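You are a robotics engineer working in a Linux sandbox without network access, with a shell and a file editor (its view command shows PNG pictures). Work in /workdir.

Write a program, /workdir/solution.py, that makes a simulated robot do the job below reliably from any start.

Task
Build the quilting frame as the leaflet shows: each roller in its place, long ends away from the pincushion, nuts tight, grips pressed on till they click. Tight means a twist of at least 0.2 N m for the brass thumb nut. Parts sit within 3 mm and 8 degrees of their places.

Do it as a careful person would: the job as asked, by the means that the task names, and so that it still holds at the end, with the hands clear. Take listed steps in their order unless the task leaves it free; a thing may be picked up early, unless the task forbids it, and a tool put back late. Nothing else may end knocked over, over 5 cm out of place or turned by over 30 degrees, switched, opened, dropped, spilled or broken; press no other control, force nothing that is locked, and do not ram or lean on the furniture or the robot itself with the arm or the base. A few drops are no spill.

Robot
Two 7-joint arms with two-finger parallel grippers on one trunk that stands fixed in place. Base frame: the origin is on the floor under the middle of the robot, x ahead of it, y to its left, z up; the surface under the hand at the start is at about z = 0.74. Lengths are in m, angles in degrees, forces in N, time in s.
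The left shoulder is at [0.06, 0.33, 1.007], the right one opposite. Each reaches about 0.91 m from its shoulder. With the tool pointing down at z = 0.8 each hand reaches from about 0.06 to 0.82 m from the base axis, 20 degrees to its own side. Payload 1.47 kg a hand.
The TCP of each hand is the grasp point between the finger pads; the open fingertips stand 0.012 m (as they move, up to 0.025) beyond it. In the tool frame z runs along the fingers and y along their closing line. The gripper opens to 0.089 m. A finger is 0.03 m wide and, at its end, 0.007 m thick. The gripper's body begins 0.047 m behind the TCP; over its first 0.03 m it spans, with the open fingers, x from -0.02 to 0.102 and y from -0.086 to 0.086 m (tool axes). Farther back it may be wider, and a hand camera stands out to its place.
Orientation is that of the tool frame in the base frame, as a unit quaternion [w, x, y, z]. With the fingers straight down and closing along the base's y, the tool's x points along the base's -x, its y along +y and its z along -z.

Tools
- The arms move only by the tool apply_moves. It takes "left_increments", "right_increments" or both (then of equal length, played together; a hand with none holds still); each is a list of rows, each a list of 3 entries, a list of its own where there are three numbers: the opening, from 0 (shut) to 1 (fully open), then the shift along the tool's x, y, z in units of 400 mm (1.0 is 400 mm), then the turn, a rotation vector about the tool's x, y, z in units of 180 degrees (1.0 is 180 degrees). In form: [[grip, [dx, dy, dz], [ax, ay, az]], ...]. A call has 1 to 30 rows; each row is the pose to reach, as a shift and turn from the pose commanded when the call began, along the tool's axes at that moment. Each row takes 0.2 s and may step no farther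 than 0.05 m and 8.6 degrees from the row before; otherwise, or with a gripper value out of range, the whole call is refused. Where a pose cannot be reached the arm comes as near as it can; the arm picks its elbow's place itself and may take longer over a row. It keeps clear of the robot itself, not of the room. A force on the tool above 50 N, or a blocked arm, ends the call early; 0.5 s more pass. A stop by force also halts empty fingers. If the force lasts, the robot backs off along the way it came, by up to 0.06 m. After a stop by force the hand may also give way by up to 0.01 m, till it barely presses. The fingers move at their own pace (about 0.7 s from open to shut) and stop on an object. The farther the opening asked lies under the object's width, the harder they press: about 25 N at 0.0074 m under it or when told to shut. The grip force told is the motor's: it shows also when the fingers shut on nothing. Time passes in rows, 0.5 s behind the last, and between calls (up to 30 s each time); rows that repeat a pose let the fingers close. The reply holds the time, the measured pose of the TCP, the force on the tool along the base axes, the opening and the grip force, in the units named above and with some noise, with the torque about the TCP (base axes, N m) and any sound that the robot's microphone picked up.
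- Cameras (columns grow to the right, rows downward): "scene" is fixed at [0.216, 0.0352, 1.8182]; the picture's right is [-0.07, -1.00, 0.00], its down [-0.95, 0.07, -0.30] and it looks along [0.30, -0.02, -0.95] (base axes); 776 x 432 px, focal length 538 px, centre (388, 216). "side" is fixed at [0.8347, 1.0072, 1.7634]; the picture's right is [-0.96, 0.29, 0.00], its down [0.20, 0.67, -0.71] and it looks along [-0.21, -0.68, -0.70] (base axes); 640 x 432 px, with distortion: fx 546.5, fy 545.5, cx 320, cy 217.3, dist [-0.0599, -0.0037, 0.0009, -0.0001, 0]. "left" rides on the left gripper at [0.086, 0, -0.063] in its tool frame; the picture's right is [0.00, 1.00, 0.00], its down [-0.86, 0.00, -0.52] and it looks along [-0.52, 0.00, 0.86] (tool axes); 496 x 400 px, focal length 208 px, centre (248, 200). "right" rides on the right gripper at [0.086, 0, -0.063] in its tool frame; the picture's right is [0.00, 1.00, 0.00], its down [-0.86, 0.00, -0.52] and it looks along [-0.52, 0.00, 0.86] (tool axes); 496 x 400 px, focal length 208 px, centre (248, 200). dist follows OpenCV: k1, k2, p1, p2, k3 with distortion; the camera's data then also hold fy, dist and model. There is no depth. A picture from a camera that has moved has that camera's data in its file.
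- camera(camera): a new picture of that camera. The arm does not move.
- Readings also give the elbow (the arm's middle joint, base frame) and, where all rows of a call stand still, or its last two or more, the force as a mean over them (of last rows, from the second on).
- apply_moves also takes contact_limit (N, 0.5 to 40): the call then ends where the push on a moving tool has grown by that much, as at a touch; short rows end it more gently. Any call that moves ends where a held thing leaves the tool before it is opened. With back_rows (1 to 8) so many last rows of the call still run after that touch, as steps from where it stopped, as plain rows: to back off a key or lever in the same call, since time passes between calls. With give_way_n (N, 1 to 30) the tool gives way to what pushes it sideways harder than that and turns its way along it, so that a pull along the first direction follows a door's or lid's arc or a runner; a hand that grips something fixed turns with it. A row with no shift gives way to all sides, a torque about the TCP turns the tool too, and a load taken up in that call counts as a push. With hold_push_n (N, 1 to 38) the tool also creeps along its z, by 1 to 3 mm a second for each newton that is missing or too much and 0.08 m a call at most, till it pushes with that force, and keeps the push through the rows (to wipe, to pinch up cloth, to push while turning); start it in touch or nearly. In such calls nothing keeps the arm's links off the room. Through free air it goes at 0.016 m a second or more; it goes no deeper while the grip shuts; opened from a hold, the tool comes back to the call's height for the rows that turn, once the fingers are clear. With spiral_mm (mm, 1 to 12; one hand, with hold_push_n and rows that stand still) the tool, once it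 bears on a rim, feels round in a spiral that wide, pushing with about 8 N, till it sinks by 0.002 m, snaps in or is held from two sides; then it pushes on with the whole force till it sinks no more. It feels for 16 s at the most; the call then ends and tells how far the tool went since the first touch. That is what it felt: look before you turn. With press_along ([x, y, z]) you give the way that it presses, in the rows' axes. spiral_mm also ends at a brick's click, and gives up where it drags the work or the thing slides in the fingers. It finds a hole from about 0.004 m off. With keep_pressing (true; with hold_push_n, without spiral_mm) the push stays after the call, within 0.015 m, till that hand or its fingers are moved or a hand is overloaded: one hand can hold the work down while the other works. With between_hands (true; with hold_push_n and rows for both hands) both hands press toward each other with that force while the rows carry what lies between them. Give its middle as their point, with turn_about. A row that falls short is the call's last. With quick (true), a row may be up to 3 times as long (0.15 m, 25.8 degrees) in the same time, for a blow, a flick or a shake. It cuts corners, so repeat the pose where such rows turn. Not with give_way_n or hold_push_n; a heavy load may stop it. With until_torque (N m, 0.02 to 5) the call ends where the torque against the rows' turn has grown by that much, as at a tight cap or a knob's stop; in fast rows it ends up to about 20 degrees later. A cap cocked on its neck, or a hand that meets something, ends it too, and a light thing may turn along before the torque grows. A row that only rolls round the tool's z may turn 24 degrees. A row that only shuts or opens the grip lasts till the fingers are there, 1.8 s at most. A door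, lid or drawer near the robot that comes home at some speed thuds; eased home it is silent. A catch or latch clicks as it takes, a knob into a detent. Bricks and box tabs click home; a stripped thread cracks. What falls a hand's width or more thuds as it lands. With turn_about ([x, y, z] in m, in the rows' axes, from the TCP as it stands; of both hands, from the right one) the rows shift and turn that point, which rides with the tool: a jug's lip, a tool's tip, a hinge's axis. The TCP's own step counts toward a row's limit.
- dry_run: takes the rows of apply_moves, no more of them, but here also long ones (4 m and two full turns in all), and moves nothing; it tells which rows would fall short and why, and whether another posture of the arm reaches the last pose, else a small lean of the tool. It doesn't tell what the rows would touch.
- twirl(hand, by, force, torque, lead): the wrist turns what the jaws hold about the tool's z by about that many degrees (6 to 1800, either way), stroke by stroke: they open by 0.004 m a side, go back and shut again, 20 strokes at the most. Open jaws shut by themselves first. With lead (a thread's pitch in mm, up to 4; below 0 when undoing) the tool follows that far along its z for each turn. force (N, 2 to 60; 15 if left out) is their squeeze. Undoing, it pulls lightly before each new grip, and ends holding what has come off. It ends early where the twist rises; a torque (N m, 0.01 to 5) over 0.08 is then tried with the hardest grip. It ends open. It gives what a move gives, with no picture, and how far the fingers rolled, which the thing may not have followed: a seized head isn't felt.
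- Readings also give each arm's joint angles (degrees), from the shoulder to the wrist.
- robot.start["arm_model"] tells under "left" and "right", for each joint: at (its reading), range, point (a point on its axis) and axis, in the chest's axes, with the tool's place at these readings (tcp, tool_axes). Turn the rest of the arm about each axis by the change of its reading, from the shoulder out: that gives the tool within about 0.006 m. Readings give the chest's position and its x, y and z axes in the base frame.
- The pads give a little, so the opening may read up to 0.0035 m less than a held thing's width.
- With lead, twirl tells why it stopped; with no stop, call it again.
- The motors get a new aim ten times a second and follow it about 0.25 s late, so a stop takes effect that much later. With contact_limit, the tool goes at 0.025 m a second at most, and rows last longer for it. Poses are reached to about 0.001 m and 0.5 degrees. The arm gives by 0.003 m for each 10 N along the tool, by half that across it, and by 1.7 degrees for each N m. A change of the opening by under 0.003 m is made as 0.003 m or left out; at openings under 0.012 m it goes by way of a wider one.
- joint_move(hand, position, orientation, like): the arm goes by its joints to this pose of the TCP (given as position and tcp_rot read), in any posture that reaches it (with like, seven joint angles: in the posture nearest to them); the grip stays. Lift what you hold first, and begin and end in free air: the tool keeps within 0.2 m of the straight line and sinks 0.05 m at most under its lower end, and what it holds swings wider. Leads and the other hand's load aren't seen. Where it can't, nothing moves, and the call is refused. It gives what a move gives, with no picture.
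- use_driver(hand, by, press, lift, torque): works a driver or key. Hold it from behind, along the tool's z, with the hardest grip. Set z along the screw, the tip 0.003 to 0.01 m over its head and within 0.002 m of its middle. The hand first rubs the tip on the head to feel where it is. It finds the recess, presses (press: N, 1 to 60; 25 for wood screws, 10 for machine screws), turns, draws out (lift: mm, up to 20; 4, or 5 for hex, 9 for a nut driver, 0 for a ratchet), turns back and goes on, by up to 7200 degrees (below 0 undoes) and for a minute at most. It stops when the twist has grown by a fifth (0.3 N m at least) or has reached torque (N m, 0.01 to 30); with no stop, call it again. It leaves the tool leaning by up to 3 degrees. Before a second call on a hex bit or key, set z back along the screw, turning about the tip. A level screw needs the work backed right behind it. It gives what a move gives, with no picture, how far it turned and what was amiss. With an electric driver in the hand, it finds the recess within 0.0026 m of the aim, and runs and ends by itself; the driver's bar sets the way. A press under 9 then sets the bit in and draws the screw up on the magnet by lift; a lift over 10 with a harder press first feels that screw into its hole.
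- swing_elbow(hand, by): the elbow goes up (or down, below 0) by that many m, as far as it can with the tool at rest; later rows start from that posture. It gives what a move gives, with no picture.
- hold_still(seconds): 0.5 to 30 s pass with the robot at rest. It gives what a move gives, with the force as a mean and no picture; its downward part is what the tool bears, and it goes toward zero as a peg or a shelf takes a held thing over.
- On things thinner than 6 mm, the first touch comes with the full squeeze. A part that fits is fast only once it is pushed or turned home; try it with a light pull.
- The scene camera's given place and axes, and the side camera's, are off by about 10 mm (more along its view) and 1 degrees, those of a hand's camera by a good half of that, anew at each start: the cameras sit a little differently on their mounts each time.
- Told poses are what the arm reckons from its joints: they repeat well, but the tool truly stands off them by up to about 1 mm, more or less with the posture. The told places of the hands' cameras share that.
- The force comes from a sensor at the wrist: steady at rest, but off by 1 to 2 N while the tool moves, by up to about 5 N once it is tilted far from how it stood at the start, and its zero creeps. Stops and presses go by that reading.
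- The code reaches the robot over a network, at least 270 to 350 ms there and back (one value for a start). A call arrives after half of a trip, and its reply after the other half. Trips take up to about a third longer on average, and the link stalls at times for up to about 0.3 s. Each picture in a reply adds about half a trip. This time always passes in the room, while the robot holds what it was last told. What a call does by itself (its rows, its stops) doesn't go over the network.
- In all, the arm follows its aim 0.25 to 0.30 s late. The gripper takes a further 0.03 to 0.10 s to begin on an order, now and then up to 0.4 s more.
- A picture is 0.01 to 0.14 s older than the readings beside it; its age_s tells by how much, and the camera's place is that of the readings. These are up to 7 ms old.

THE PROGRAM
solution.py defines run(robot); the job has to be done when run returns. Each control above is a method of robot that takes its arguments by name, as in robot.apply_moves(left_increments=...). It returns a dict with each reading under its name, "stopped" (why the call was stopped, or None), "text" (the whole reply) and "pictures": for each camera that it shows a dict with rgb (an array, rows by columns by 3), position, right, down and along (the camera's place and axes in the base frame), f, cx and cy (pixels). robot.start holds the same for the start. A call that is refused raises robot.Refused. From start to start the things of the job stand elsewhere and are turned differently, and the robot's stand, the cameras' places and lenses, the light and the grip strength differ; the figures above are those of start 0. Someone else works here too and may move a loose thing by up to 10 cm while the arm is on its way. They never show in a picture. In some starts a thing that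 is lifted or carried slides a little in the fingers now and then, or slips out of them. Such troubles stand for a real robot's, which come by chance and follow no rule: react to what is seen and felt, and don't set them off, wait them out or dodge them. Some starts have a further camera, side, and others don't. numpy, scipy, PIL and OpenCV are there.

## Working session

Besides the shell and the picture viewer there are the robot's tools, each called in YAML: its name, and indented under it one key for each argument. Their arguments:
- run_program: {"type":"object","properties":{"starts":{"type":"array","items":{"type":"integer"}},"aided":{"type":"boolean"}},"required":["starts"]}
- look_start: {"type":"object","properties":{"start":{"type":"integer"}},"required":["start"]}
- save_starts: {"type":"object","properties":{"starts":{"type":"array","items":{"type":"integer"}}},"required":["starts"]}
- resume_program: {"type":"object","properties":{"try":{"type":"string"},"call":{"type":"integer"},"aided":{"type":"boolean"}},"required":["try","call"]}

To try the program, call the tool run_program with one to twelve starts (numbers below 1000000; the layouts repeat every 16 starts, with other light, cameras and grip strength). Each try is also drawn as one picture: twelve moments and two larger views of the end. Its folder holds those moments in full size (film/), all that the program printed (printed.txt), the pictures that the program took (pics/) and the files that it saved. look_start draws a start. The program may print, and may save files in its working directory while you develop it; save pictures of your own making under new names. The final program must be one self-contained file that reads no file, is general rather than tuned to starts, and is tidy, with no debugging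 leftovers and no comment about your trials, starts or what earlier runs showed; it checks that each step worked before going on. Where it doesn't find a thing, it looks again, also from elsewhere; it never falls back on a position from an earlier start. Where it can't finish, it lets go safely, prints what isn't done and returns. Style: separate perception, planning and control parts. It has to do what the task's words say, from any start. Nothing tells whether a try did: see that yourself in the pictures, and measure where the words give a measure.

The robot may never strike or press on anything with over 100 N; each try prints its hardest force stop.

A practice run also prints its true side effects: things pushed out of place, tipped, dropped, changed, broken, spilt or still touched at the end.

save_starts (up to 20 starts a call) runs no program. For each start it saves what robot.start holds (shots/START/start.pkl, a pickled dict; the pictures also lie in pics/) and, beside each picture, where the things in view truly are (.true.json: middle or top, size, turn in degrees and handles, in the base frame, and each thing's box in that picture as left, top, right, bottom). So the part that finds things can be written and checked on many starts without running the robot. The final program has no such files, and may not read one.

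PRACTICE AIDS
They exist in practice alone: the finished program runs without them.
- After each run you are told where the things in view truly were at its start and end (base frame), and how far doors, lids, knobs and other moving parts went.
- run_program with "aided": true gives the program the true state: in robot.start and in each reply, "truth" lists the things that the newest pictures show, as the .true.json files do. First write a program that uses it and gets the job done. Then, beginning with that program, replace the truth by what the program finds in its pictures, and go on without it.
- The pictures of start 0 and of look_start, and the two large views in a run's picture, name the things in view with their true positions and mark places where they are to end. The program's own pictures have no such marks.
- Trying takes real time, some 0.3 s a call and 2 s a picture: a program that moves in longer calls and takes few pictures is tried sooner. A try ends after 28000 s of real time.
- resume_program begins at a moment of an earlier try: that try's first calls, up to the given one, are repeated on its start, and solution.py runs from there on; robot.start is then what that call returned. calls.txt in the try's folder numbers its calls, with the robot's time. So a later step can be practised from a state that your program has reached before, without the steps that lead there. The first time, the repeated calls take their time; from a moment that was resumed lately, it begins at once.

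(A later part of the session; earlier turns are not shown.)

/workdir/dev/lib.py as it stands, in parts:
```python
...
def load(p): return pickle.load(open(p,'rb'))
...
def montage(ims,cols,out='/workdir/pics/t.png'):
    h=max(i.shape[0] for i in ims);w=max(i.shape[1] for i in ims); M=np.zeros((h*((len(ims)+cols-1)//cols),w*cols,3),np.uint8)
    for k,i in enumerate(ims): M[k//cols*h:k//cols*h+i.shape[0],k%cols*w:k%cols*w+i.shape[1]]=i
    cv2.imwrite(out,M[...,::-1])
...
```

```bash
cd /workdir; cat src/3_perception.py src/5_kinematics.py; cat dev/lib.py dev/meas.py
```

```text
# ======================================================================================
# Perception
# ======================================================================================

class View:
    """A picture of a hand camera, with the true place of that camera on its hand."""

    def __init__(self, picture, mount, opening):
        axes = np.c_[picture["right"], picture["down"], picture["along"]]
        told = make_pose(picture["position"], Rotation.from_matrix(axes).as_matrix())
        self.tool = told @ inverse(TOLD_MOUNT)
        self.focal = picture["f"]
        self.centre = np.array([picture["cx"], picture["cy"]]) - 0.5
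        self.rgb = np.asarray(picture["rgb"], np.float32)
        self.smooth = cv2.GaussianBlur(self.rgb, (0, 0), 0.6)
        self.opening = opening
        self.set_mount(mount)

    def set_mount(self, mount):
        self.pose = self.tool @ mount
        self.eye = self.pose[:3, 3]
        self.fingers = self.silhouette(finger_solids(self.opening) + [PALM_SOLIDS[0]], self.tool)

    def in_camera(self, points):
        return (points - self.eye) @ self.pose[:3, :3]

    def project(self, points):
        p = self.in_camera(points)
        return self.centre + self.focal * p[..., :2] / np.maximum(p[..., 2:], 0.005)

    def rays(self, pixels):
        p = (np.asarray(pixels, float) - self.centre) / self.focal
        return np.concatenate([p, np.ones_like(p[..., :1])], -1) @ self.pose[:3, :3].T

    def on_level(self, pixels, z):
        """Where the rays of pixels meet the level plane at a height."""
        rays = self.rays(pixels)
        return self.eye + rays * (z - self.eye[2]) / np.minimum(rays[..., 2:], -0.05)

    def inside(self, pixels, border=2):
        return np.all((pixels > border) & (pixels < np.array(self.rgb.shape[1::-1]) - 1 - border), -1)

    def silhouette(self, solids, pose):
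        mask = np.zeros(self.rgb.shape[:2], np.uint8)
        for solid in solids:
            pixels = np.clip(self.project(carry(pose, solid.corners())), -3000, 3000)
            cv2.fillConvexPoly(mask, cv2.convexHull(np.round(pixels * 8).astype(np.int32)), 1, shift=3)
        return mask.astype(bool)

    def clear_of_hand(self, points, skin=-0.0008):
        """Whether each point lies in the picture and is not hidden by the fingers."""
        to_tool = inverse(self.tool)
        eye, local = carry(to_tool, self.eye), carry(to_tool, points)
        clear = self.inside(self.project(points), 3) & (self.in_camera(points)[:, 2] > 0.02)
        for solid in finger_solids(self.opening) + [PALM_SOLIDS[0]]:
            clear &= ~solid.hides(eye, local, skin)
        return clear

    def normals(self, points, tangents):
        """The pixels of edge points and the directions across the edges there."""
        pixels = self.project(points)
        along = unit(self.project(points + 1e-4 * tangents) - pixels)
        return pixels, np.stack([-along[..., 1], along[..., 0]], -1)

    def find_edges(self, pixels, normals, reach):
        """For each pixel the offset along its normal to the best edge, and that edge's contrast."""
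        steps = np.arange(-reach - 1.5, reach + 1.6, 0.5)
        profile = 0
        for aside in (-0.8, 0, 0.8):
            at = (pixels + aside * normals[:, ::-1] * (1, -1))[:, None] + normals[:, None] * steps[:, None]
            at = at.astype(np.float32)
            profile = profile + cv2.remap(self.smooth, at[..., 0], at[..., 1], cv2.INTER_CUBIC, borderMode=cv2.BORDER_REPLICATE) / 3
        contrast = np.linalg.norm(profile[:, 4:] - profile[:, :-4], axis=2) / np.sqrt(3)
        before, here, after, steps = contrast[:, :-2], contrast[:, 1:-1], contrast[:, 2:], steps[3:-3]
        merit = ((here >= before) & (here > after)) * np.sqrt(here) * np.exp(-0.5 * (steps / reach) ** 2)
        rows, best = np.arange(len(pixels)), merit.argmax(1)
        a, b, c = before[rows, best], here[rows, best], after[rows, best]
        offsets = steps[best] + 0.25 * np.clip((c - a) / np.maximum(2 * b - a - c, 1e-6), -1, 1)
        return offsets, np.where(merit[rows, best] > 0, b, 0)


MIN_CONTRAST = 5.0


def edge_rows(view, points, pixels, normals, about):
    """How each edge point moves across its edge in the picture when its body shifts and turns."""
    depth = view.in_camera(points)[:, 2:]
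    slope = (view.focal * normals @ view.pose[:3, :2].T - ((pixels - view.centre) * normals).sum(1, keepdims=True) * view.pose[:3, 2]) / depth
    return np.c_[slope, np.cross(points - about, slope)]


def robust_step(rows, offsets, weights, information, pull, scale):
    """The shift and turn that best explain the edges' offsets, with a prior and outliers set aside."""
    step = np.zeros(6)
    for softness in (3 * scale, 1.5 * scale, scale, scale):
        w = weights / (1 + ((offsets - rows @ step) / softness) ** 2) ** 2
        normal = (rows.T * w) @ rows + information
        step = np.linalg.solve(normal, (rows.T * w) @ offsets + information @ pull)
    return step


def apply_step(pose, step, about):
    return shifted(turned(pose, cv2.Rodrigues(step[3:])[0], about), step[:3])


def visible_edges(view, shape, pose, others=()):
    points, tangents = shape.outline(carry(inverse(pose), view.eye))
    points, tangents = carry(pose, points), tangents @ pose[:3, :3].T
    seen = view.clear_of_hand(points)
    for other, other_pose in others:
        to_other = inverse(other_pose)
        seen &= ~other.hides(carry(to_other, view.eye), carry(to_other, points), -0.0005)
    return points[seen], tangents[seen]


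@dataclass
class Fit:
    pose: np.ndarray
    support: float  # the share of the visible outline that lies on edges in the pictures
    count: int  # how many outline points were visible


def fit_shape(views, shape, pose, spread, reaches=(6, 3, 2, 1.5), axes=np.eye(3), others=(), prior=None):
    """Moves a shape till its outline lies on the pictures' edges.

    spread tells how far off the prior pose may be, along the given axes (m) and about them (degrees).
    others are (shape, pose) pairs that may hide it.
    """
    prior = pose if prior is None else prior
    middle = shape.corners().mean(0)
    frame = np.kron(np.eye(2), axes)
    information = frame @ np.diag(np.r_[spread[:3], np.radians(spread[3:])] ** -2.0) @ frame.T
    support, count = 0.0, 0
    for reach in reaches:
        about, found = carry(pose, middle), []
        for view in views:
            points, tangents = visible_edges(view, shape, pose, others)
            if len(points):
                pixels, normals = view.normals(points, tangents)
                found.append((edge_rows(view, points, pixels, normals, about), *view.find_edges(pixels, normals, reach)))
        if not found:
            return Fit(pose, 0.0, 0)
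        rows, offsets, contrast = (np.concatenate(column) for column in zip(*found))
        pull = np.r_[carry(prior, middle) - about, np.radians(turn_vector(prior[:3, :3] @ pose[:3, :3].T))]
        weights = (contrast > MIN_CONTRAST) * np.minimum(contrast / 20, 1)
        step = robust_step(rows, offsets, weights, information, pull, max(0.7, reach / 2.5))
        pose = apply_step(pose, step, about)
        on_edge = (np.abs(offsets - rows @ step) < 0.9) * np.clip(contrast / MIN_CONTRAST - 0.8, 0, 1)
        support, count = float(on_edge.mean()), len(rows)
    return Fit(pose, support, count)


def calibrate_mount(pictures):
    """Finds how a camera sits on its hand from the outline of the open fingers in a few pictures."""
    brightest = np.max([np.asarray(p["rgb"]) for p in pictures], axis=0)
    mean = np.mean([np.asarray(p["rgb"], np.float32) for p in pictures], axis=0)
    view = View(dict(pictures[0], rgb=mean), TOLD_MOUNT, FULL_OPENING)
    view.pose, view.eye = TOLD_MOUNT, TOLD_MOUNT[:3, 3]
    lines = [(np.multiply(a, (1e-3, s * 1e-3, 1e-3)), np.multiply(b, (1e-3, s * 1e-3, 1e-3)))[::s] for a, b in FINGER_LINES for s in (1, -1)]
    spread = [np.linspace(a, b, max(3, int(norm(b - a) / 0.0008))) for a, b in lines]
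    points = np.concatenate(spread)
    tangents = np.concatenate([np.tile(unit(p[-1] - p[0]), (len(p), 1)) for p in spread])

    dark = cv2.GaussianBlur((brightest.max(2) < 75).astype(np.float32), (0, 0), 1.5)
    shifts = np.array(list(itertools.product(np.arange(-0.020, 0.0201, 0.002), repeat=3)))
    pixels, normals = view.normals(points[::4] + shifts[:, None], tangents[::4])
    sides = [cv2.remap(dark, *np.float32(pixels + 3 * s * normals).transpose(2, 0, 1), cv2.INTER_LINEAR) for s in (1, -1)]
    hand = make_pose(shifts[(sides[0] - sides[1]).mean(1).argmax()])

    information = np.diag(np.r_[[0.01] * 3, np.radians([1.0] * 3)] ** -2.0)
    for reach in (6, 5, 4, 3, 2, 2):
        moved = carry(hand, points)
        pixels, normals = view.normals(moved, tangents @ hand[:3, :3].T)
        offsets, contrast = view.find_edges(pixels, normals, reach)
        rows = edge_rows(view, moved, pixels, normals, view.eye)
        pull = np.r_[view.eye - carry(hand, view.eye), -np.radians(turn_vector(hand[:3, :3]))]
        weights = 10 * view.inside(pixels) * np.clip(contrast / 20 - 0.5, 0, 1)
        step = robust_step(rows, offsets, weights, information, pull, reach / 4)
        hand = apply_step(hand, step, view.eye)
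    return inverse(hand) @ TOLD_MOUNT, float(np.mean(np.abs(offsets - rows @ step) < 0.6))


# ======================================================================================
# Planning
# ======================================================================================

def spin_y(a):
    c, s, o = np.cos(a), np.sin(a), np.zeros_like(a)
    return np.moveaxis(np.array([[c, o, s], [o, o + 1, o], [-s, o, c]]), (0, 1), (-2, -1))


def spin_z(a):
    c, s, o = np.cos(a), np.sin(a), np.zeros_like(a)
    return np.moveaxis(np.array([[c, -s, o], [s, c, o], [o, o, o + 1]]), (0, 1), (-2, -1))


def tool_rotation(toward, tilt=0):
    """Fingers down, the camera on the side of a heading, and the fingers leaning that way by tilt."""
    return turn(Z, toward) @ turn(Y, -tilt) @ np.diag([1.0, -1, -1])


class Kinematics:
    """One arm: its joints turn about z, y, z, y, z, y, z of an arm that stands straight up."""

    def __init__(self, start, side):
        model = start["arm_model"][side]
        self.outward = 1 if side == "left" else -1
        self.limits = np.array(model["range"])
        points, axes = np.array(model["point"] + [model["tcp"]]), unit(model["axis"])
        tool = np.array(model["tool_axes"]).T
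        for k, reading in enumerate(model["at"]):
            back = turn(axes[k], -reading)
            points[k:], axes[k:], tool = (points[k:] - points[k]) @ back.T + points[k], axes[k:] @ back.T, back @ tool
        self.signs = np.round(axes[:, 1] + axes[:, 2])
        self.shoulder = points[0] + start["chest position"]
        self.upper, self.fore, self.hand = (points[[3, 5, 7]] - points[[0, 3, 5]]) * (1, 0, 1)
        self.flange = np.round(tool)

    def _frames(self, joints):
        q = np.moveaxis(np.radians(joints) * self.signs, -1, 0)
        upper = spin_z(q[0]) @ spin_y(q[1]) @ spin_z(q[2])
        fore = upper @ spin_y(q[3])
        hand = fore @ spin_z(q[4]) @ spin_y(q[5])
        elbow = self.shoulder + upper @ self.upper
        return elbow, fore, elbow + fore @ self.fore, hand, spin_z(q[6])

    def forward(self, joints):
        _, _, wrist, hand, roll = self._frames(joints)
        return make_pose(wrist + hand @ self.hand, hand @ roll @ self.flange)

    def spheres(self, joints):
        """Centres and radii of balls that cover the elbow, the forearm and the wrist."""
        elbow, fore, wrist, hand, _ = self._frames(joints)
        side, along = self.outward * fore[..., 1], fore[..., 2]
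        centres = [elbow, elbow + 0.075 * side, wrist - 0.24 * along + 0.05 * side, wrist - 0.13 * along,
                   wrist + 0.04 * hand[..., 1], wrist - 0.04 * hand[..., 1], wrist + hand @ (self.hand * X)]
        return np.stack(centres, -2), np.array([0.065, 0.055, 0.055, 0.055, 0.052, 0.052, 0.055])

    def postures(self, pose, margin=5):
        """Joint angles that reach a pose, one set for every degree of the last joint that has any."""
        roll = np.radians(np.arange(-170.0, 170.1))
        hand = pose[:3, :3] @ self.flange.T @ spin_z(-roll)
        span = pose[:3, 3] - hand @ self.hand - self.shoulder
        a, b = norm(self.upper), norm(self.fore)
        bend = ((span ** 2).sum(1) - a * a - b * b) / (2 * a * b)
        ok = np.abs(bend) < np.cos(np.radians(14))
        roll, hand, span = roll[ok], hand[ok], span[ok]
        elbow = np.arccos(bend[ok]) + np.arctan2(*self.upper[::2]) - np.arctan2(*self.fore[::2])
        in_fore = spin_y(-elbow) @ self.upper + self.fore
        line = unit(span)
        cos_b, sin_b = unit(in_fore)[:, 2:], np.abs(unit(in_fore)[:, :1])
        skew = (hand[..., 1] * line).sum(1, keepdims=True)
        first = unit(hand[..., 1] - skew * line)
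        cos_s = -cos_b * skew / np.maximum(sin_b * np.sqrt(np.maximum(1 - skew ** 2, 0)), 1e-9)
        sin_s = np.sqrt(np.maximum(1 - cos_s ** 2, 0))
        found = []
        for side in (1, -1):
            z = cos_b * line + sin_b * (cos_s * first + side * sin_s * np.cross(line, first))
            x = (span - in_fore[:, 2:] * z) / in_fore[:, :1]
            fore = np.stack([x, np.cross(z, x), z], -1)
            u, w = fore @ spin_y(-elbow), fore.transpose(0, 2, 1) @ hand
            for s in (1, -1):
                q = [np.arctan2(s * u[:, 1, 2], s * u[:, 0, 2]), s * np.arccos(np.clip(u[:, 2, 2], -1, 1)),
                     np.arctan2(s * u[:, 2, 1], -s * u[:, 2, 0]), elbow,
                     np.arctan2(-w[:, 0, 1], w[:, 1, 1]), np.arctan2(-w[:, 2, 0], w[:, 2, 2]), roll]
                found.append(np.degrees(q).T[np.abs(cos_s[:, 0]) < 1] * self.signs)
        found = np.concatenate(found)
        return found[np.all((found > self.limits[:, 0] + margin) & (found < self.limits[:, 1] - margin), 1)]
import glob,pickle,sys,time
exec(''.join(open(f).read() for f in sorted(glob.glob('/workdir/src/[1-9]*.py'))))
np.set_printoptions(precision=3,suppress=True,linewidth=170)
def load(p): return pickle.load(open(p,'rb'))
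def draw(view,items,sc=3,crop=None,col=(0,255,0)):
    im=cv2.resize(view.rgb.astype(np.uint8),None,fx=sc,fy=sc,interpolation=cv2.INTER_CUBIC); allp=[]
    for sh,pose in items:
        p,t=visible_edges(view,sh,pose); uv=(view.project(p)+0.5)*sc-0.5; allp.append(uv)
        for u in uv: cv2.circle(im,tuple(np.round(u*8).astype(int)),5,col,-1,cv2.LINE_AA,3)
    if crop:
        c=(view.project(carry(items[0][1],items[0][0].corners().mean(0)))*sc).astype(int); im=cv2.copyMakeBorder(im,crop,crop,crop,crop,0); c=np.clip(c,0,[496*sc,400*sc])
        im=im[c[1]:c[1]+2*crop,c[0]:c[0]+2*crop]
    return im
def montage(ims,cols,out='/workdir/pics/t.png'):
    h=max(i.shape[0] for i in ims);w=max(i.shape[1] for i in ims); M=np.zeros((h*((len(ims)+cols-1)//cols),w*cols,3),np.uint8)
    for k,i in enumerate(ims): M[k//cols*h:k//cols*h+i.shape[0],k%cols*w:k%cols*w+i.shape[1]]=i
    cv2.imwrite(out,M[...,::-1])
def mount_vec(m): return np.r_[(m[:3,3]-TOLD_MOUNT[:3,3])*1000,turn_vector(TOLD_MOUNT[:3,:3].T@m[:3,:3])]
exec(open('dev/lib.py').read())
from scipy.spatial import cKDTree
M=load('dev/mounts.pkl')
def views(run,side,pat='*'):
    return [View(load(f),M[run,side],0.0888) for f in sorted(glob.glob(f'{run}/{side}{pat}.pkl'))]
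def truth(s,name):
    T=json.load(open(f'shots/{s}/pics/000_scene.true.json'))['things']; return [t for t in T if name in t['name']]
import json
def base(d):
    L,W,H,xl,xr,ys,rs,top,xring,ro,ri,hr,rt,zt=d*1e-3
    s=Shape(0.003).block(L/2,W/2,H)
    for x in (xl,xr):
        for y in (ys,-ys):
            s.rod(np.array([x,y,0]),2,H,zt,rs,(False,False)); s.rod(np.array([x,y,0]),2,zt,top,rt,(False,True),0.002)
    s.circle(np.array([xring,0,H+hr]),ro,Z).circle(np.array([xring,0,H+hr]),ri,Z,True).circle(np.array([xring,0,H]),ro,-Z)
    return s
def cheek(d):
    L,W,H,xh,rh,sp,wn,dn=d*1e-3
    prof=[(-L/2,0),(L/2,0),(L/2,H)]
    for x in (sp,0,-sp): prof+=[(x+wn/2,H),(x+wn/2,H-dn),(x-wn/2,H-dn),(x-wn/2,H)]
    prof+=[(-L/2,H)]
    s=Shape(0.002).prism(prof,W/2); s.solids.append(Solid((-L/2,-W/2,0),(L/2,W/2,H-dn)))
    e=[L/2,sp+wn/2,sp-wn/2,wn/2]; e=e+[-a for a in e[::-1]]
    for a,b in zip(e[::2],e[1::2]): s.solids.append(Solid((a,-W/2,0),(b,W/2,H)))
    for x in (xh,-xh): s.circle(np.array([x,0,H]),rh,Z,True)
    return s
def bar(d):
    L,W,H,xh,rh=d*1e-3; s=Shape(0.002).block(L/2,W/2,H)
    for x in (xh,-xh): s.circle(np.array([x,0,H]),rh,Z,True)
    return s
def leg(d):
    r,H,rh=d*1e-3; return Shape(0.0015).rod(ORIGIN,2,0,H,r).circle(H*Z,rh,Z,True)
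def nut(d):
    r,H,h,rhub,rh=d*1e-3; return Shape(0.0015).rod(ORIGIN,2,h,H,r).rod(ORIGIN,2,0,h,rhub,(True,False)).circle(H*Z,rh,Z,True)
def grip(d):
    r,H=d*1e-3; return Shape(0.0015).rod(ORIGIN,2,0,H,r)
def roller(d):
    r,lc,rw,lw,ra,a0,a1=d*1e-3
    return Shape(0.002).rod(ORIGIN,0,-lc,lc,r).rod(ORIGIN,0,-lw,-lc,rw,(True,False)).rod(ORIGIN,0,lc,lw,rw,(False,True)).rod(ORIGIN,0,-a0,-lw,ra,(True,False)).rod(ORIGIN,0,lw,a1,ra,(False,True))
def measure(make,d,insts,reaches=(8,6,4,3,2,1.5,1.5,1.5),fix=(),show=True):
    d=np.array(d,float); n=len(d); poses=[p for _,p in insts]
    for reach in reaches:
        sh=make(d); pert=[make(d+0.01*e) for e in np.eye(n)]; A=[];b=[];W=[]
        for k,(vs,_) in enumerate(insts):
            pose=poses[k]
            for v in vs:
                p,t=visible_edges(v,sh,pose)
                if len(p)<5: continue
                uv,nr=v.normals(p,t); off,c=v.find_edges(uv,nr,reach); rows=edge_rows(v,p,uv,nr,pose[:3,3])
                J=np.zeros((len(p),n+6*len(insts))); J[:,n+6*k:n+6*k+6]=rows*np.r_[[1e-3]*3,[np.pi/180]*3]
                for j,s2 in enumerate(pert):
                    q=carry(pose,s2.outline(carry(inverse(pose),v.eye))[0]); dd,i=cKDTree(q).query(p)
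                    J[:,j]=(j not in fix)*((q[i]-p)*rows[:,:3]).sum(1)/0.01*(dd<3e-5)
                A.append(J);b.append(off);W.append((c>5)*np.minimum(c/20,1))
        A=np.vstack(A);b=np.concatenate(b);W=np.concatenate(W); x=np.zeros(A.shape[1])
        for s in (3,1.5,1,1):
            w=W/(1+((b-A@x)/(s*max(.6,reach/2.5)))**2)**2; x=np.linalg.solve((A.T*w)@A+np.eye(len(x))*0.3,(A.T*w)@b)
        d+=x[:n]
        for k in range(len(insts)): st=x[n+6*k:n+6*k+6]*np.r_[[1e-3]*3,[np.pi/180]*3]; poses[k]=apply_step(poses[k],st,poses[k][:3,3])
    print(make.__name__,d.round(2),'med',np.median(abs(b-A@x)).round(2))
    for p in poses[:9*show]: print('    ',(p[:3,3]*1000).round(1),turn_vector(p[:3,:3]).round(2))
    return d,poses
def P0(t,dy=0): return make_pose((*t['centre'][:2],t['foot_top_z'][0]),turn(Z,t['yaw']+dy))
if __name__=='__main__':
    R='runs/005_start%d'; ims=[]
    I=[(views(R%s,'left'),P0(truth(s,'base')[0])) for s in (3,4,7,10)]+[(views(R%s,'right'),P0(truth(s,'base')[0])) for s in (3,4,7,10)]
    d,p=measure(base,[320,190,14,-75,142,80,2.5,122,-130,25,21,6,3,100],I); ims.append(draw(I[0][0][0],[(base(d),p[0])],2)); ims.append(draw(I[0][0][3],[(base(d),p[0])],2))
    I=[(views(R%s,'right'),P0(truth(s,'cheek')[0],90)) for s in (3,4,7,10)]
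    d,p=measure(cheek,[185,20,34,80,3.5,42,10,14],I); ims.append(draw(I[1][0][3],[(cheek(d),p[1])],4,400))
    I=[(views(R%s,'right'),P0(truth(s,'bar')[0],90)) for s in (3,4,10)]
    d,p=measure(bar,[185,20,12,80,3.5],I)
    I=[(views(R%s,'left'),P0(truth(s,'leg')[k])) for s,k in ((3,0),(3,1),(4,0),(4,1),(10,1))]
    d,p=measure(leg,[11,40,3.5],I)
    I=[(views(R%s,'left'),P0(truth(s,'nut')[k])) for s,k in ((3,1),(4,1),(10,1),(7,2))]
    d,p=measure(nut,[13,15,5,7,3],I)
    I=[(views(R%s,'left'),make_pose(truth(s,'roller')[k]['centre'])) for s,k in ((3,0),(4,0),(10,2),(7,0))]
    d,p=measure(roller,[13,90,12,100,4,122,138],I); ims.append(draw(I[0][0][0],[(roller(d),p[0])],4,400))
    montage(ims,2)
```

View /workdir/start0/pics/000_scene.png

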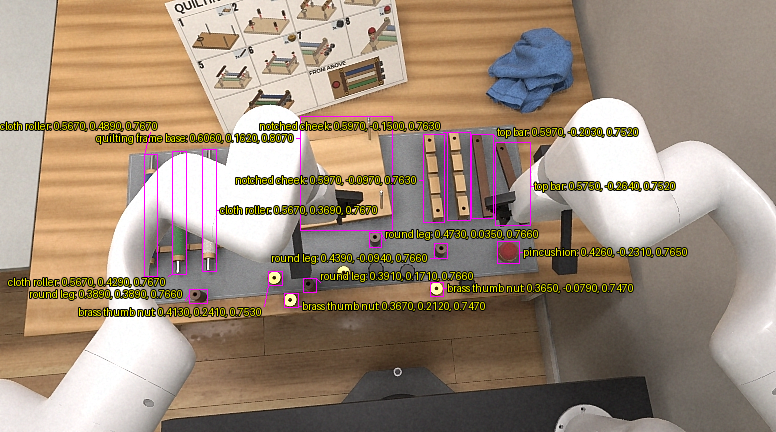

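```bash
cd /workdir; cat solution.py; python -c "
import json
T=json.load(open('shots/0/pics/000_scene.true.json'))
print(T.keys())
for t in T['things']: print(t)
"; ls shots/0 shots/0/pics runs/005_start3
```

```text
import numpy as np, time, pickle
from scipy.spatial.transform import Rotation as Rot
from PIL import Image
def q2R(q): return Rot.from_quat([q[1],q[2],q[3],q[0]]).as_matrix()
def R2q(R):
    q=Rot.from_matrix(R).as_quat(); return [float(q[3]),float(q[0]),float(q[1]),float(q[2])]
DOWN=np.diag([-1.,1,-1])
def Rz(a): return Rot.from_euler('z',a,degrees=True).as_matrix()
def Ry(a): return Rot.from_euler('y',a,degrees=True).as_matrix()
def Rx(a): return Rot.from_euler('x',a,degrees=True).as_matrix()
class Arm:
    def __init__(s,robot,side):
        s.r=robot; s.side=side; s.take(robot.start); s.g=min(1,s.open/0.089)
    def take(s,d):
        s.d=d; k=s.side
        s.p=np.array(d[k+'_position']); s.R=q2R(d[k+'_tcp_rot']); s.open=d[k+'_opening']; s.F=np.array(d[k+'_ft_force']); s.T=np.array(d[k+'_torque']); s.q=d[k+'_joint angles']
    def rows(s,p,R,g,step=0.04,ang=8):
        dp=s.R.T@(np.array(p)-s.p); rv=Rot.from_matrix(s.R.T@R).as_rotvec(degrees=True)
        n=max(1,int(np.ceil(max(np.linalg.norm(dp)/step,np.linalg.norm(rv)/ang))))
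        return [[float(g),list(map(float,dp*(i+1)/n/0.4)),list(map(float,rv*(i+1)/n/180))] for i in range(n)]
    def go(s,p,R=None,g=None,step=0.04,ang=8,**kw):
        R=s.R if R is None else R
        if g is not None: s.g=g
        while True:
            rows=s.rows(p,R,s.g,step,ang)
            d=s.r.apply_moves(**{s.side+'_increments':rows[:30]},**kw); s.take(d)
            if len(rows)<=30 or d['stopped']: return d
    def pic(s,name=None,cam=None):
        cam=cam or s.side
        d=s.r.camera(camera=cam); P=d['pictures'][cam]
        if name:
            Image.fromarray(np.asarray(P['rgb'])).save(name+'.png'); pickle.dump(dict({k:(np.asarray(v) if k=='rgb' else v) for k,v in dict(P).items()},p=s.p,R=s.R,open=s.open,q=s.q,truth=d.get('truth')),open(name+'.pkl','wb'))
        return P
def look_pose(cam_pos,target,yaw=0):
    """tool pose so that the hand camera at cam_pos looks at target"""
    a=np.array(target)-np.array(cam_pos); a/=np.linalg.norm(a)
    r=Rz(yaw)@np.array([0,1.,0]); r-=a*(r@a); r/=np.linalg.norm(r)
    dn=np.cross(a,r)
    C=np.c_[r,dn,a]
    Ct=np.c_[[0,1,0],[-0.8562,0,-0.5166],[-0.5166,0,0.8562]]
    R=C@Ct.T
    return np.array(cam_pos)-R@np.array([0.086,0,-0.063]),R
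def rotvec_R(v):
    a=np.linalg.norm(v)
    if a<1e-12: return np.eye(3)
    k=v/a; K=np.array([[0,-k[2],k[1]],[k[2],0,-k[0]],[-k[1],k[0],0]])
    return np.eye(3)+np.sin(a)*K+(1-np.cos(a))*K@K
class Kin:
    def __init__(s,start,side):
        m=start['arm_model'][side]; o=np.array(start['chest position'])
        s.at=np.radians(m['at']); s.lim=np.radians(m['range']); s.pt=np.array(m['point'])+o
        s.ax=np.array(m['axis']); s.ax/=np.linalg.norm(s.ax,axis=1)[:,None]
        s.tcp=np.array(m['tcp'])+o; s.R=np.array(m['tool_axes']).T; s.sign=1 if side=='left' else -1
    def fk(s,q):
        R=np.eye(3); t=np.zeros(3); P=[];A=[]
        for i in range(7):
            P.append(R@s.pt[i]+t); A.append(R@s.ax[i])
            Ri=rotvec_R(s.ax[i]*(q[i]-s.at[i])); t=t+R@(s.pt[i]-Ri@s.pt[i]); R=R@Ri
        return R@s.tcp+t,R@s.R,np.array(P),np.array(A)
    def ik(s,p,R,q0,rest=None,n=80):
        q=np.array(q0,float); rest=q.copy() if rest is None else rest
        for it in range(n):
            pp,RR,P,A=s.fk(q)
            e=np.r_[p-pp,0.3*Rot.from_matrix(R@RR.T).as_rotvec()]
            J=np.r_[np.cross(A,pp-P).T,0.3*A.T]
            Ji=J.T@np.linalg.inv(J@J.T+1e-4*np.eye(6))
            dq=Ji@e
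            if it<n-15: dq+=0.2*(np.eye(7)-np.linalg.pinv(J)@J)@(rest-q)
            dq*=min(1,0.4/max(1e-9,np.abs(dq).max()))
            q=np.clip(q+dq,s.lim[:,0]+0.03,s.lim[:,1]-0.03)
        return q,np.linalg.norm(e)
def tool(yaw,tilt):
    """yaw: heading of the camera side; tilt>0: fingers lean toward the heading (camera up)"""
    return Rz(yaw)@Ry(-tilt)@np.diag([1.,-1,-1])
def run(robot):
    np.set_printoptions(precision=3,suppress=True,linewidth=150)
    log=open('log.txt','w')
    arms={k:Arm(robot,k) for k in ('left','right')}; kin={k:Kin(robot.start,k) for k in arms}
    def jm(side,p,R):
        A=arms[side];K=kin[side]
        q,e=K.ik(np.array(p),R,np.radians([20,0,0,100,0,60,0]))
        t=time.time()
        try: d=robot.joint_move(hand=side,position=list(map(float,p)),orientation=R2q(R),like=list(map(float,np.degrees(q))))
        except robot.Refused as ex:
            print('refused',side,p,np.degrees(q),ex,file=log); return
        A.take(d)
        print(side,'t',d['t'],'real %.1f'%(time.time()-t),'want',np.degrees(q).round(1),'got',A.q,'err',(A.p-p)*1000,d['stopped'],file=log,flush=True)
    print(time.time(),file=log)
    bx,by=[t for t in robot.start['truth'] if 'base' in t['name']][0]['centre'][:2]
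    jm('right',[0.42,-0.22,1.05],tool(0,31))
    for side,c in (('left',[bx-0.1,by+0.17]),('right',[bx-0.1,by-0.25])):
        A=arms[side]; sg=1 if side=='left' else -1
        for i,(dx,dy,z,yaw,tilt) in enumerate([(0,0,0.97,0,31),(-0.08,0,0.93,0,31),(0,0.0,0.93,0,0),(0,0,0.93,70,0),(0,0,0.93,-70,0),(0,0,0.93,140*sg,0),(0,0.03,0.93,0,45)]):
            jm(side,np.array([c[0]+dx,c[1]+dy,z]),tool(yaw,tilt)); t=time.time(); A.pic(f'{side}{i}'); print('pic %.1f'%(time.time()-t),file=log)
        for i,y in enumerate([by+0.22,by+0.08,by-0.06] if side=='left' else [by-0.2,by-0.33]):
            if i==0: jm(side,np.array([bx-0.24,y,0.93]),tool(0,31))
            jm(side,np.array([bx-0.24,y,0.84]),tool(0,31)); A.pic(f'{side}c{i}')
        if side=='left':
            A.go(A.p+[0,0,0.12]); jm(side,[0.4,0.45,1.05],tool(0,31))
    print(time.time(),file=log)
dict_keys(['time_s', 'things'])
{'name': 'quilting frame base', 'centre': [0.606, 0.162, 0.807], 'size': [0.32, 0.19, 0.122], 'yaw': -86.0, 'tilt': 0, 'foot_top_z': [0.746, 0.868], 'box': [300, 116, 392, 230]}
{'name': 'round leg', 'centre': [0.389, 0.389, 0.766], 'size': [0.022, 0.021, 0.04], 'yaw': 14.0, 'tilt': 0, 'foot_top_z': [0.746, 0.786], 'box': [189, 289, 207, 303]}
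{'name': 'round leg', 'centre': [0.391, 0.171, 0.766], 'size': [0.022, 0.021, 0.04], 'yaw': -88.0, 'tilt': 0, 'foot_top_z': [0.746, 0.786], 'box': [303, 278, 316, 292]}
{'name': 'round leg', 'centre': [0.439, -0.094, 0.766], 'size': [0.022, 0.021, 0.04], 'yaw': 164.0, 'tilt': 0, 'foot_top_z': [0.746, 0.786], 'box': [434, 243, 447, 258]}
{'name': 'round leg', 'centre': [0.473, 0.035, 0.766], 'size': [0.022, 0.021, 0.04], 'yaw': -101.0, 'tilt': 0, 'foot_top_z': [0.746, 0.786], 'box': [369, 232, 381, 247]}
{'name': 'notched cheek', 'centre': [0.597, -0.097, 0.763], 'size': [0.02, 0.185, 0.034], 'yaw': -90.0, 'tilt': 0, 'foot_top_z': [0.746, 0.78], 'box': [423, 134, 444, 222]}
{'name': 'top bar', 'centre': [0.597, -0.203, 0.752], 'size': [0.02, 0.185, 0.012], 'yaw': -90.0, 'tilt': 0, 'foot_top_z': [0.746, 0.758], 'box': [471, 134, 493, 218]}
{'name': 'notched cheek', 'centre': [0.597, -0.15, 0.763], 'size': [0.02, 0.185, 0.034], 'yaw': -90.0, 'tilt': 0, 'foot_top_z': [0.746, 0.78], 'box': [447, 132, 470, 220]}
{'name': 'top bar', 'centre': [0.575, -0.264, 0.752], 'size': [0.02, 0.185, 0.012], 'yaw': -82.0, 'tilt': 0, 'foot_top_z': [0.746, 0.758], 'box': [495, 142, 530, 225]}
{'name': 'cloth roller', 'centre': [0.567, 0.429, 0.767], 'size': [0.026, 0.026, 0.26], 'yaw': 90.0, 'tilt': 90, 'foot_top_z': [0.753, 0.781], 'box': [172, 151, 186, 274]}
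{'name': 'cloth roller', 'centre': [0.567, 0.369, 0.767], 'size': [0.026, 0.026, 0.26], 'yaw': 90.0, 'tilt': 90, 'foot_top_z': [0.753, 0.781], 'box': [202, 149, 216, 271]}
{'name': 'cloth roller', 'centre': [0.567, 0.489, 0.767], 'size': [0.026, 0.026, 0.26], 'yaw': 90.0, 'tilt': 90, 'foot_top_z': [0.753, 0.781], 'box': [144, 154, 157, 276]}
{'name': 'pincushion', 'centre': [0.426, -0.231, 0.765], 'size': [0.04, 0.04, 0.038], 'yaw': 162.0, 'tilt': 0, 'foot_top_z': [0.746, 0.784], 'box': [497, 241, 519, 263]}
{'name': 'brass thumb nut', 'centre': [0.413, 0.241, 0.753], 'size': [0.026, 0.026, 0.015], 'yaw': -61.0, 'tilt': 0, 'foot_top_z': [0.746, 0.761], 'box': [268, 271, 282, 285]}
{'name': 'brass thumb nut', 'centre': [0.367, 0.212, 0.747], 'size': [0.026, 0.026, 0.015], 'yaw': -13.0, 'tilt': 0, 'foot_top_z': [0.74, 0.755], 'box': [284, 293, 298, 307]}
{'name': 'brass thumb nut', 'centre': [0.365, -0.079, 0.747], 'size': [0.026, 0.026, 0.015], 'yaw': -87.0, 'tilt': 0, 'foot_top_z': [0.74, 0.755], 'box': [430, 282, 443, 296]}
runs/005_start3:
calls.txt
film
film.png
left0.pkl
left0.png
left1.pkl
left1.png
left2.pkl
left2.png
left3.pkl
left3.png
left4.pkl
left4.png
left5.pkl
left5.png
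left6.pkl
left6.png
leftc0.pkl
leftc0.png
leftc1.pkl
leftc1.png
leftc2.pkl
leftc2.png
log.txt
pics
printed.txt
right0.pkl
right0.png
right1.pkl
right1.png
right2.pkl
right2.png
right3.pkl
right3.png
right4.pkl
right4.png
right5.pkl
right5.png
right6.pkl
right6.png
rightc0.pkl
rightc0.png
rightc1.pkl
rightc1.png
solution.py

shots/0:
pics
start.pkl

shots/0/pics:
000_left.json
000_left.png
000_left.true.json
000_right.json
000_right.png
000_right.true.json
000_scene.json
000_scene.png
000_scene.true.json
000_side.json
000_side.png
000_side.true.json
```

```bash
cd /workdir; ls runs/003_start0/*.png; python - <<'E'
exec(open('dev/lib.py').read())
ims=[np.asarray(load(f'runs/005_start{s}/{sd}0.pkl')['rgb']) for s in (3,5,8) for sd in ('left','right')]
montage([cv2.resize(i,None,fx=1.3,fy=1.3,interpolation=cv2.INTER_CUBIC) for i in ims],2)
E
```

```text
runs/003_start0/b1.png
runs/003_start0/b2.png
runs/003_start0/film.png
runs/003_start0/l1.png
runs/003_start0/l2.png
runs/003_start0/l3.png
runs/003_start0/l4.png
runs/003_start0/n1.png
runs/003_start0/n2.png
runs/003_start0/n3.png
runs/003_start0/n4.png
runs/003_start0/n5.png
runs/003_start0/n6.png
runs/003_start0/r1.png
runs/003_start0/r2.png
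runs/003_start0/r3.png
```

View /workdir/pics/t.png

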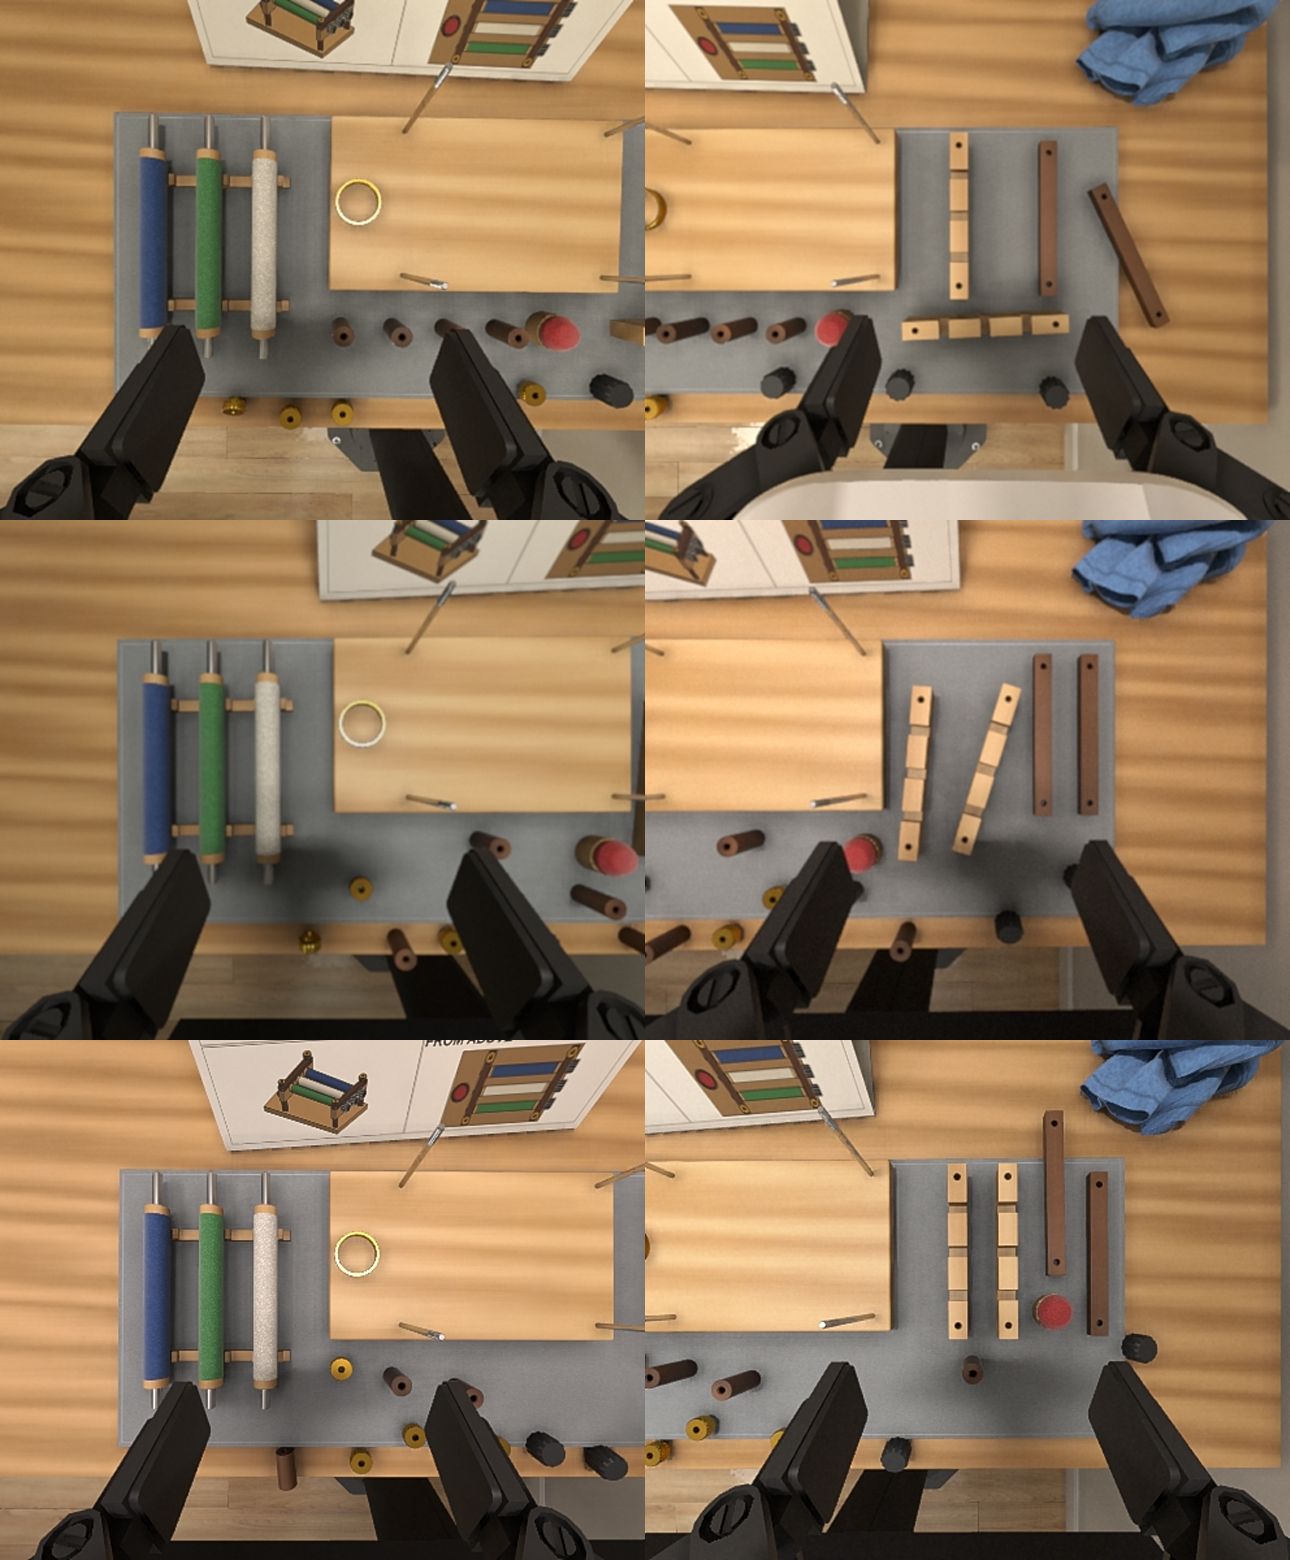

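```bash
cd /workdir; python - <<'E'
import json
for s in range(16):
    T=json.load(open(f'shots/{s}/pics/000_scene.true.json'))['things']
    def f(n): return ' '.join('(%d,%d%s)'%(t['centre'][0]*1000,t['centre'][1]*1000,(',t%d'%t['tilt'] if t['tilt'] else '')+(',y%d'%t['yaw'] if n in('cheek','bar') and t['yaw']!=-90 else '')) for t in T if n in t['name'])
    print(s,'B',f('base'),'L',f('leg'),'C',f('cheek'),'T',f('bar'),'N',f('nut'),'P',f('pinc'))
E
python - <<'E'
import pickle
d=pickle.load(open('/workdir/shots/0/start.pkl','rb'))
print(d['arm_model']['right']['range']); print(d['text'][:1500])
E
```

```text
0 B (606,162) L (389,389) (391,171) (439,-94) (473,35) C (597,-97) (597,-150) T (597,-203) (575,-264,y-82) N (413,241) (367,212) (365,-79) P (426,-231)
1 B (557,88) L (316,132) (428,182) (370,53) (417,53) C (547,-147) (547,-200) T (547,-253) (558,-358,t7,y-104) N (314,227) (395,234) (324,54,t4) P (420,-79)
2 B (557,88) L (431,204) (318,80) (406,-130) (426,99) C (547,-147) (547,-200) T (654,-242,y95) (547,-306) N (315,287) (356,215) (317,131) P (414,-47)
3 B (657,88) L (517,233) (517,173) (517,113) (517,53) C (647,-147) (523,-176,y-177) T (647,-253) (602,-351,t6,y116) N (425,355,t42) (418,230) (445,14) P (518,-2)
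4 B (707,138) L (495,233) (567,223) (554,-47) (563,74) C (697,-97) (697,-150) T (697,-203) (626,-295,t5,y-53) N (473,283,t3) (529,285) (472,363,t24) P (564,3)
5 B (557,88) L (313,175) (315,-94) (428,82) (367,-33) C (503,-110,y85) (507,-186,y-107) T (547,-253) (547,-306) N (316,276,t90) (377,218) (314,115) P (414,-47)
6 B (557,138) L (417,283) (419,240) (404,144) (411,94) C (575,-97,y99) (547,-150) T (547,-203) (472,-295,t5,y-131) N (341,327) (362,193) (340,398) P (407,-33)
7 B (607,138) L (362,63,t90) (370,243) (417,164) (511,-55) C (597,-97) (597,-150) T (449,-203,y-91) (597,-256) N (386,332) (373,175,t3) (478,213) P (582,-200)
8 B (557,38) L (311,247,t90) (417,123) (404,48) (420,-212) C (547,-197) (547,-250) T (616,-307,y91) (547,-356) N (351,100) (318,160) (428,184) P (482,-302)
9 B (657,88) L (443,184) (511,143) (576,-187) (515,38) C (647,-147) (509,-186,y175) T (647,-253) (604,-330,y74) N (424,296,t4) (417,-60) (462,113) P (504,-12)
10 B (607,138) L (366,250) (467,223) (483,145) (440,69) C (597,-97) (597,-150) T (597,-203) (573,-262,y95) N (371,119,t3) (385,343) (374,179,t42) P (464,3)
11 B (557,38) L (338,226) (312,101) (417,63) (407,-89) C (574,-181,y99) (547,-250) T (547,-303) (547,-356) N (379,102) (412,188) (313,-152) P (411,-239)
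12 B (557,138) L (417,283) (348,98) (413,63) (430,168) C (530,-216,y79) (609,-129,y-81) T (506,-57,y88) (499,-289,y98) N (314,306) (380,279) (322,372,t3) P (414,3)
13 B (668,74) L (435,183) (457,-140) (639,-157) (464,38) C (647,-197) (647,-250) T (647,-303) (673,-440,t180,y-107) N (426,255,t45) (423,134,t4) (423,34,t3) P (501,-259)
14 B (657,138) L (413,16) (439,339) (512,-128) (502,147) C (647,-97) (647,-150) T (647,-203) (647,-256) N (416,227) (532,193) (413,274) P (517,48)
15 B (607,138) L (385,331) (467,223) (467,163) (461,-212) C (597,-97) (597,-150) T (597,-203) (547,-297,t7,y113) N (412,283) (390,382) (401,238) P (474,-8)
[[-175.0, 175.0], [-116.0, 118.0], [-175.0, 175.0], [-3.0, 181.0], [-175.0, 175.0], [-95.0, 178.0], [-175.0, 175.0]]
t: 0.0
left_position: [0.4431, 0.1347, 1.0631]
left_tcp_rot: [0.0, -0.001, 1.0, 0.0]
left_ft_force: [0.0, 0.0, 0.0]
left_torque: [0.0, 0.0, 0.0]
left_opening: 0.0888
left_grasp_force: 0.1
left_joint angles: [42.2, -9.9, -13.8, 111.5, -2.4, 78.1, -150.8]
left_elbow: [0.0681, 0.3399, 1.3041]
right_position: [0.4171, -0.1993, 1.0734]
right_tcp_rot: [0.0, 0.0, 1.0, 0.002]
right_ft_force: [0.0, 0.0, 0.0]
right_torque: [0.0, 0.0, 0.0]
right_opening: 0.0888
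right_grasp_force: 0.0
right_joint angles: [35.1, -19.7, -12.5, 118.7, -4.1, 80.5, -155.9]
right_elbow: [0.0251, -0.3681, 1.3]
chest position: [0.0, 0.0001, 1.0069]
chest axes: [[1.0, 0.0004, 0.0], [-0.0004, 1.0, 0.0], [0.0, 0.0, 1.0]]
```

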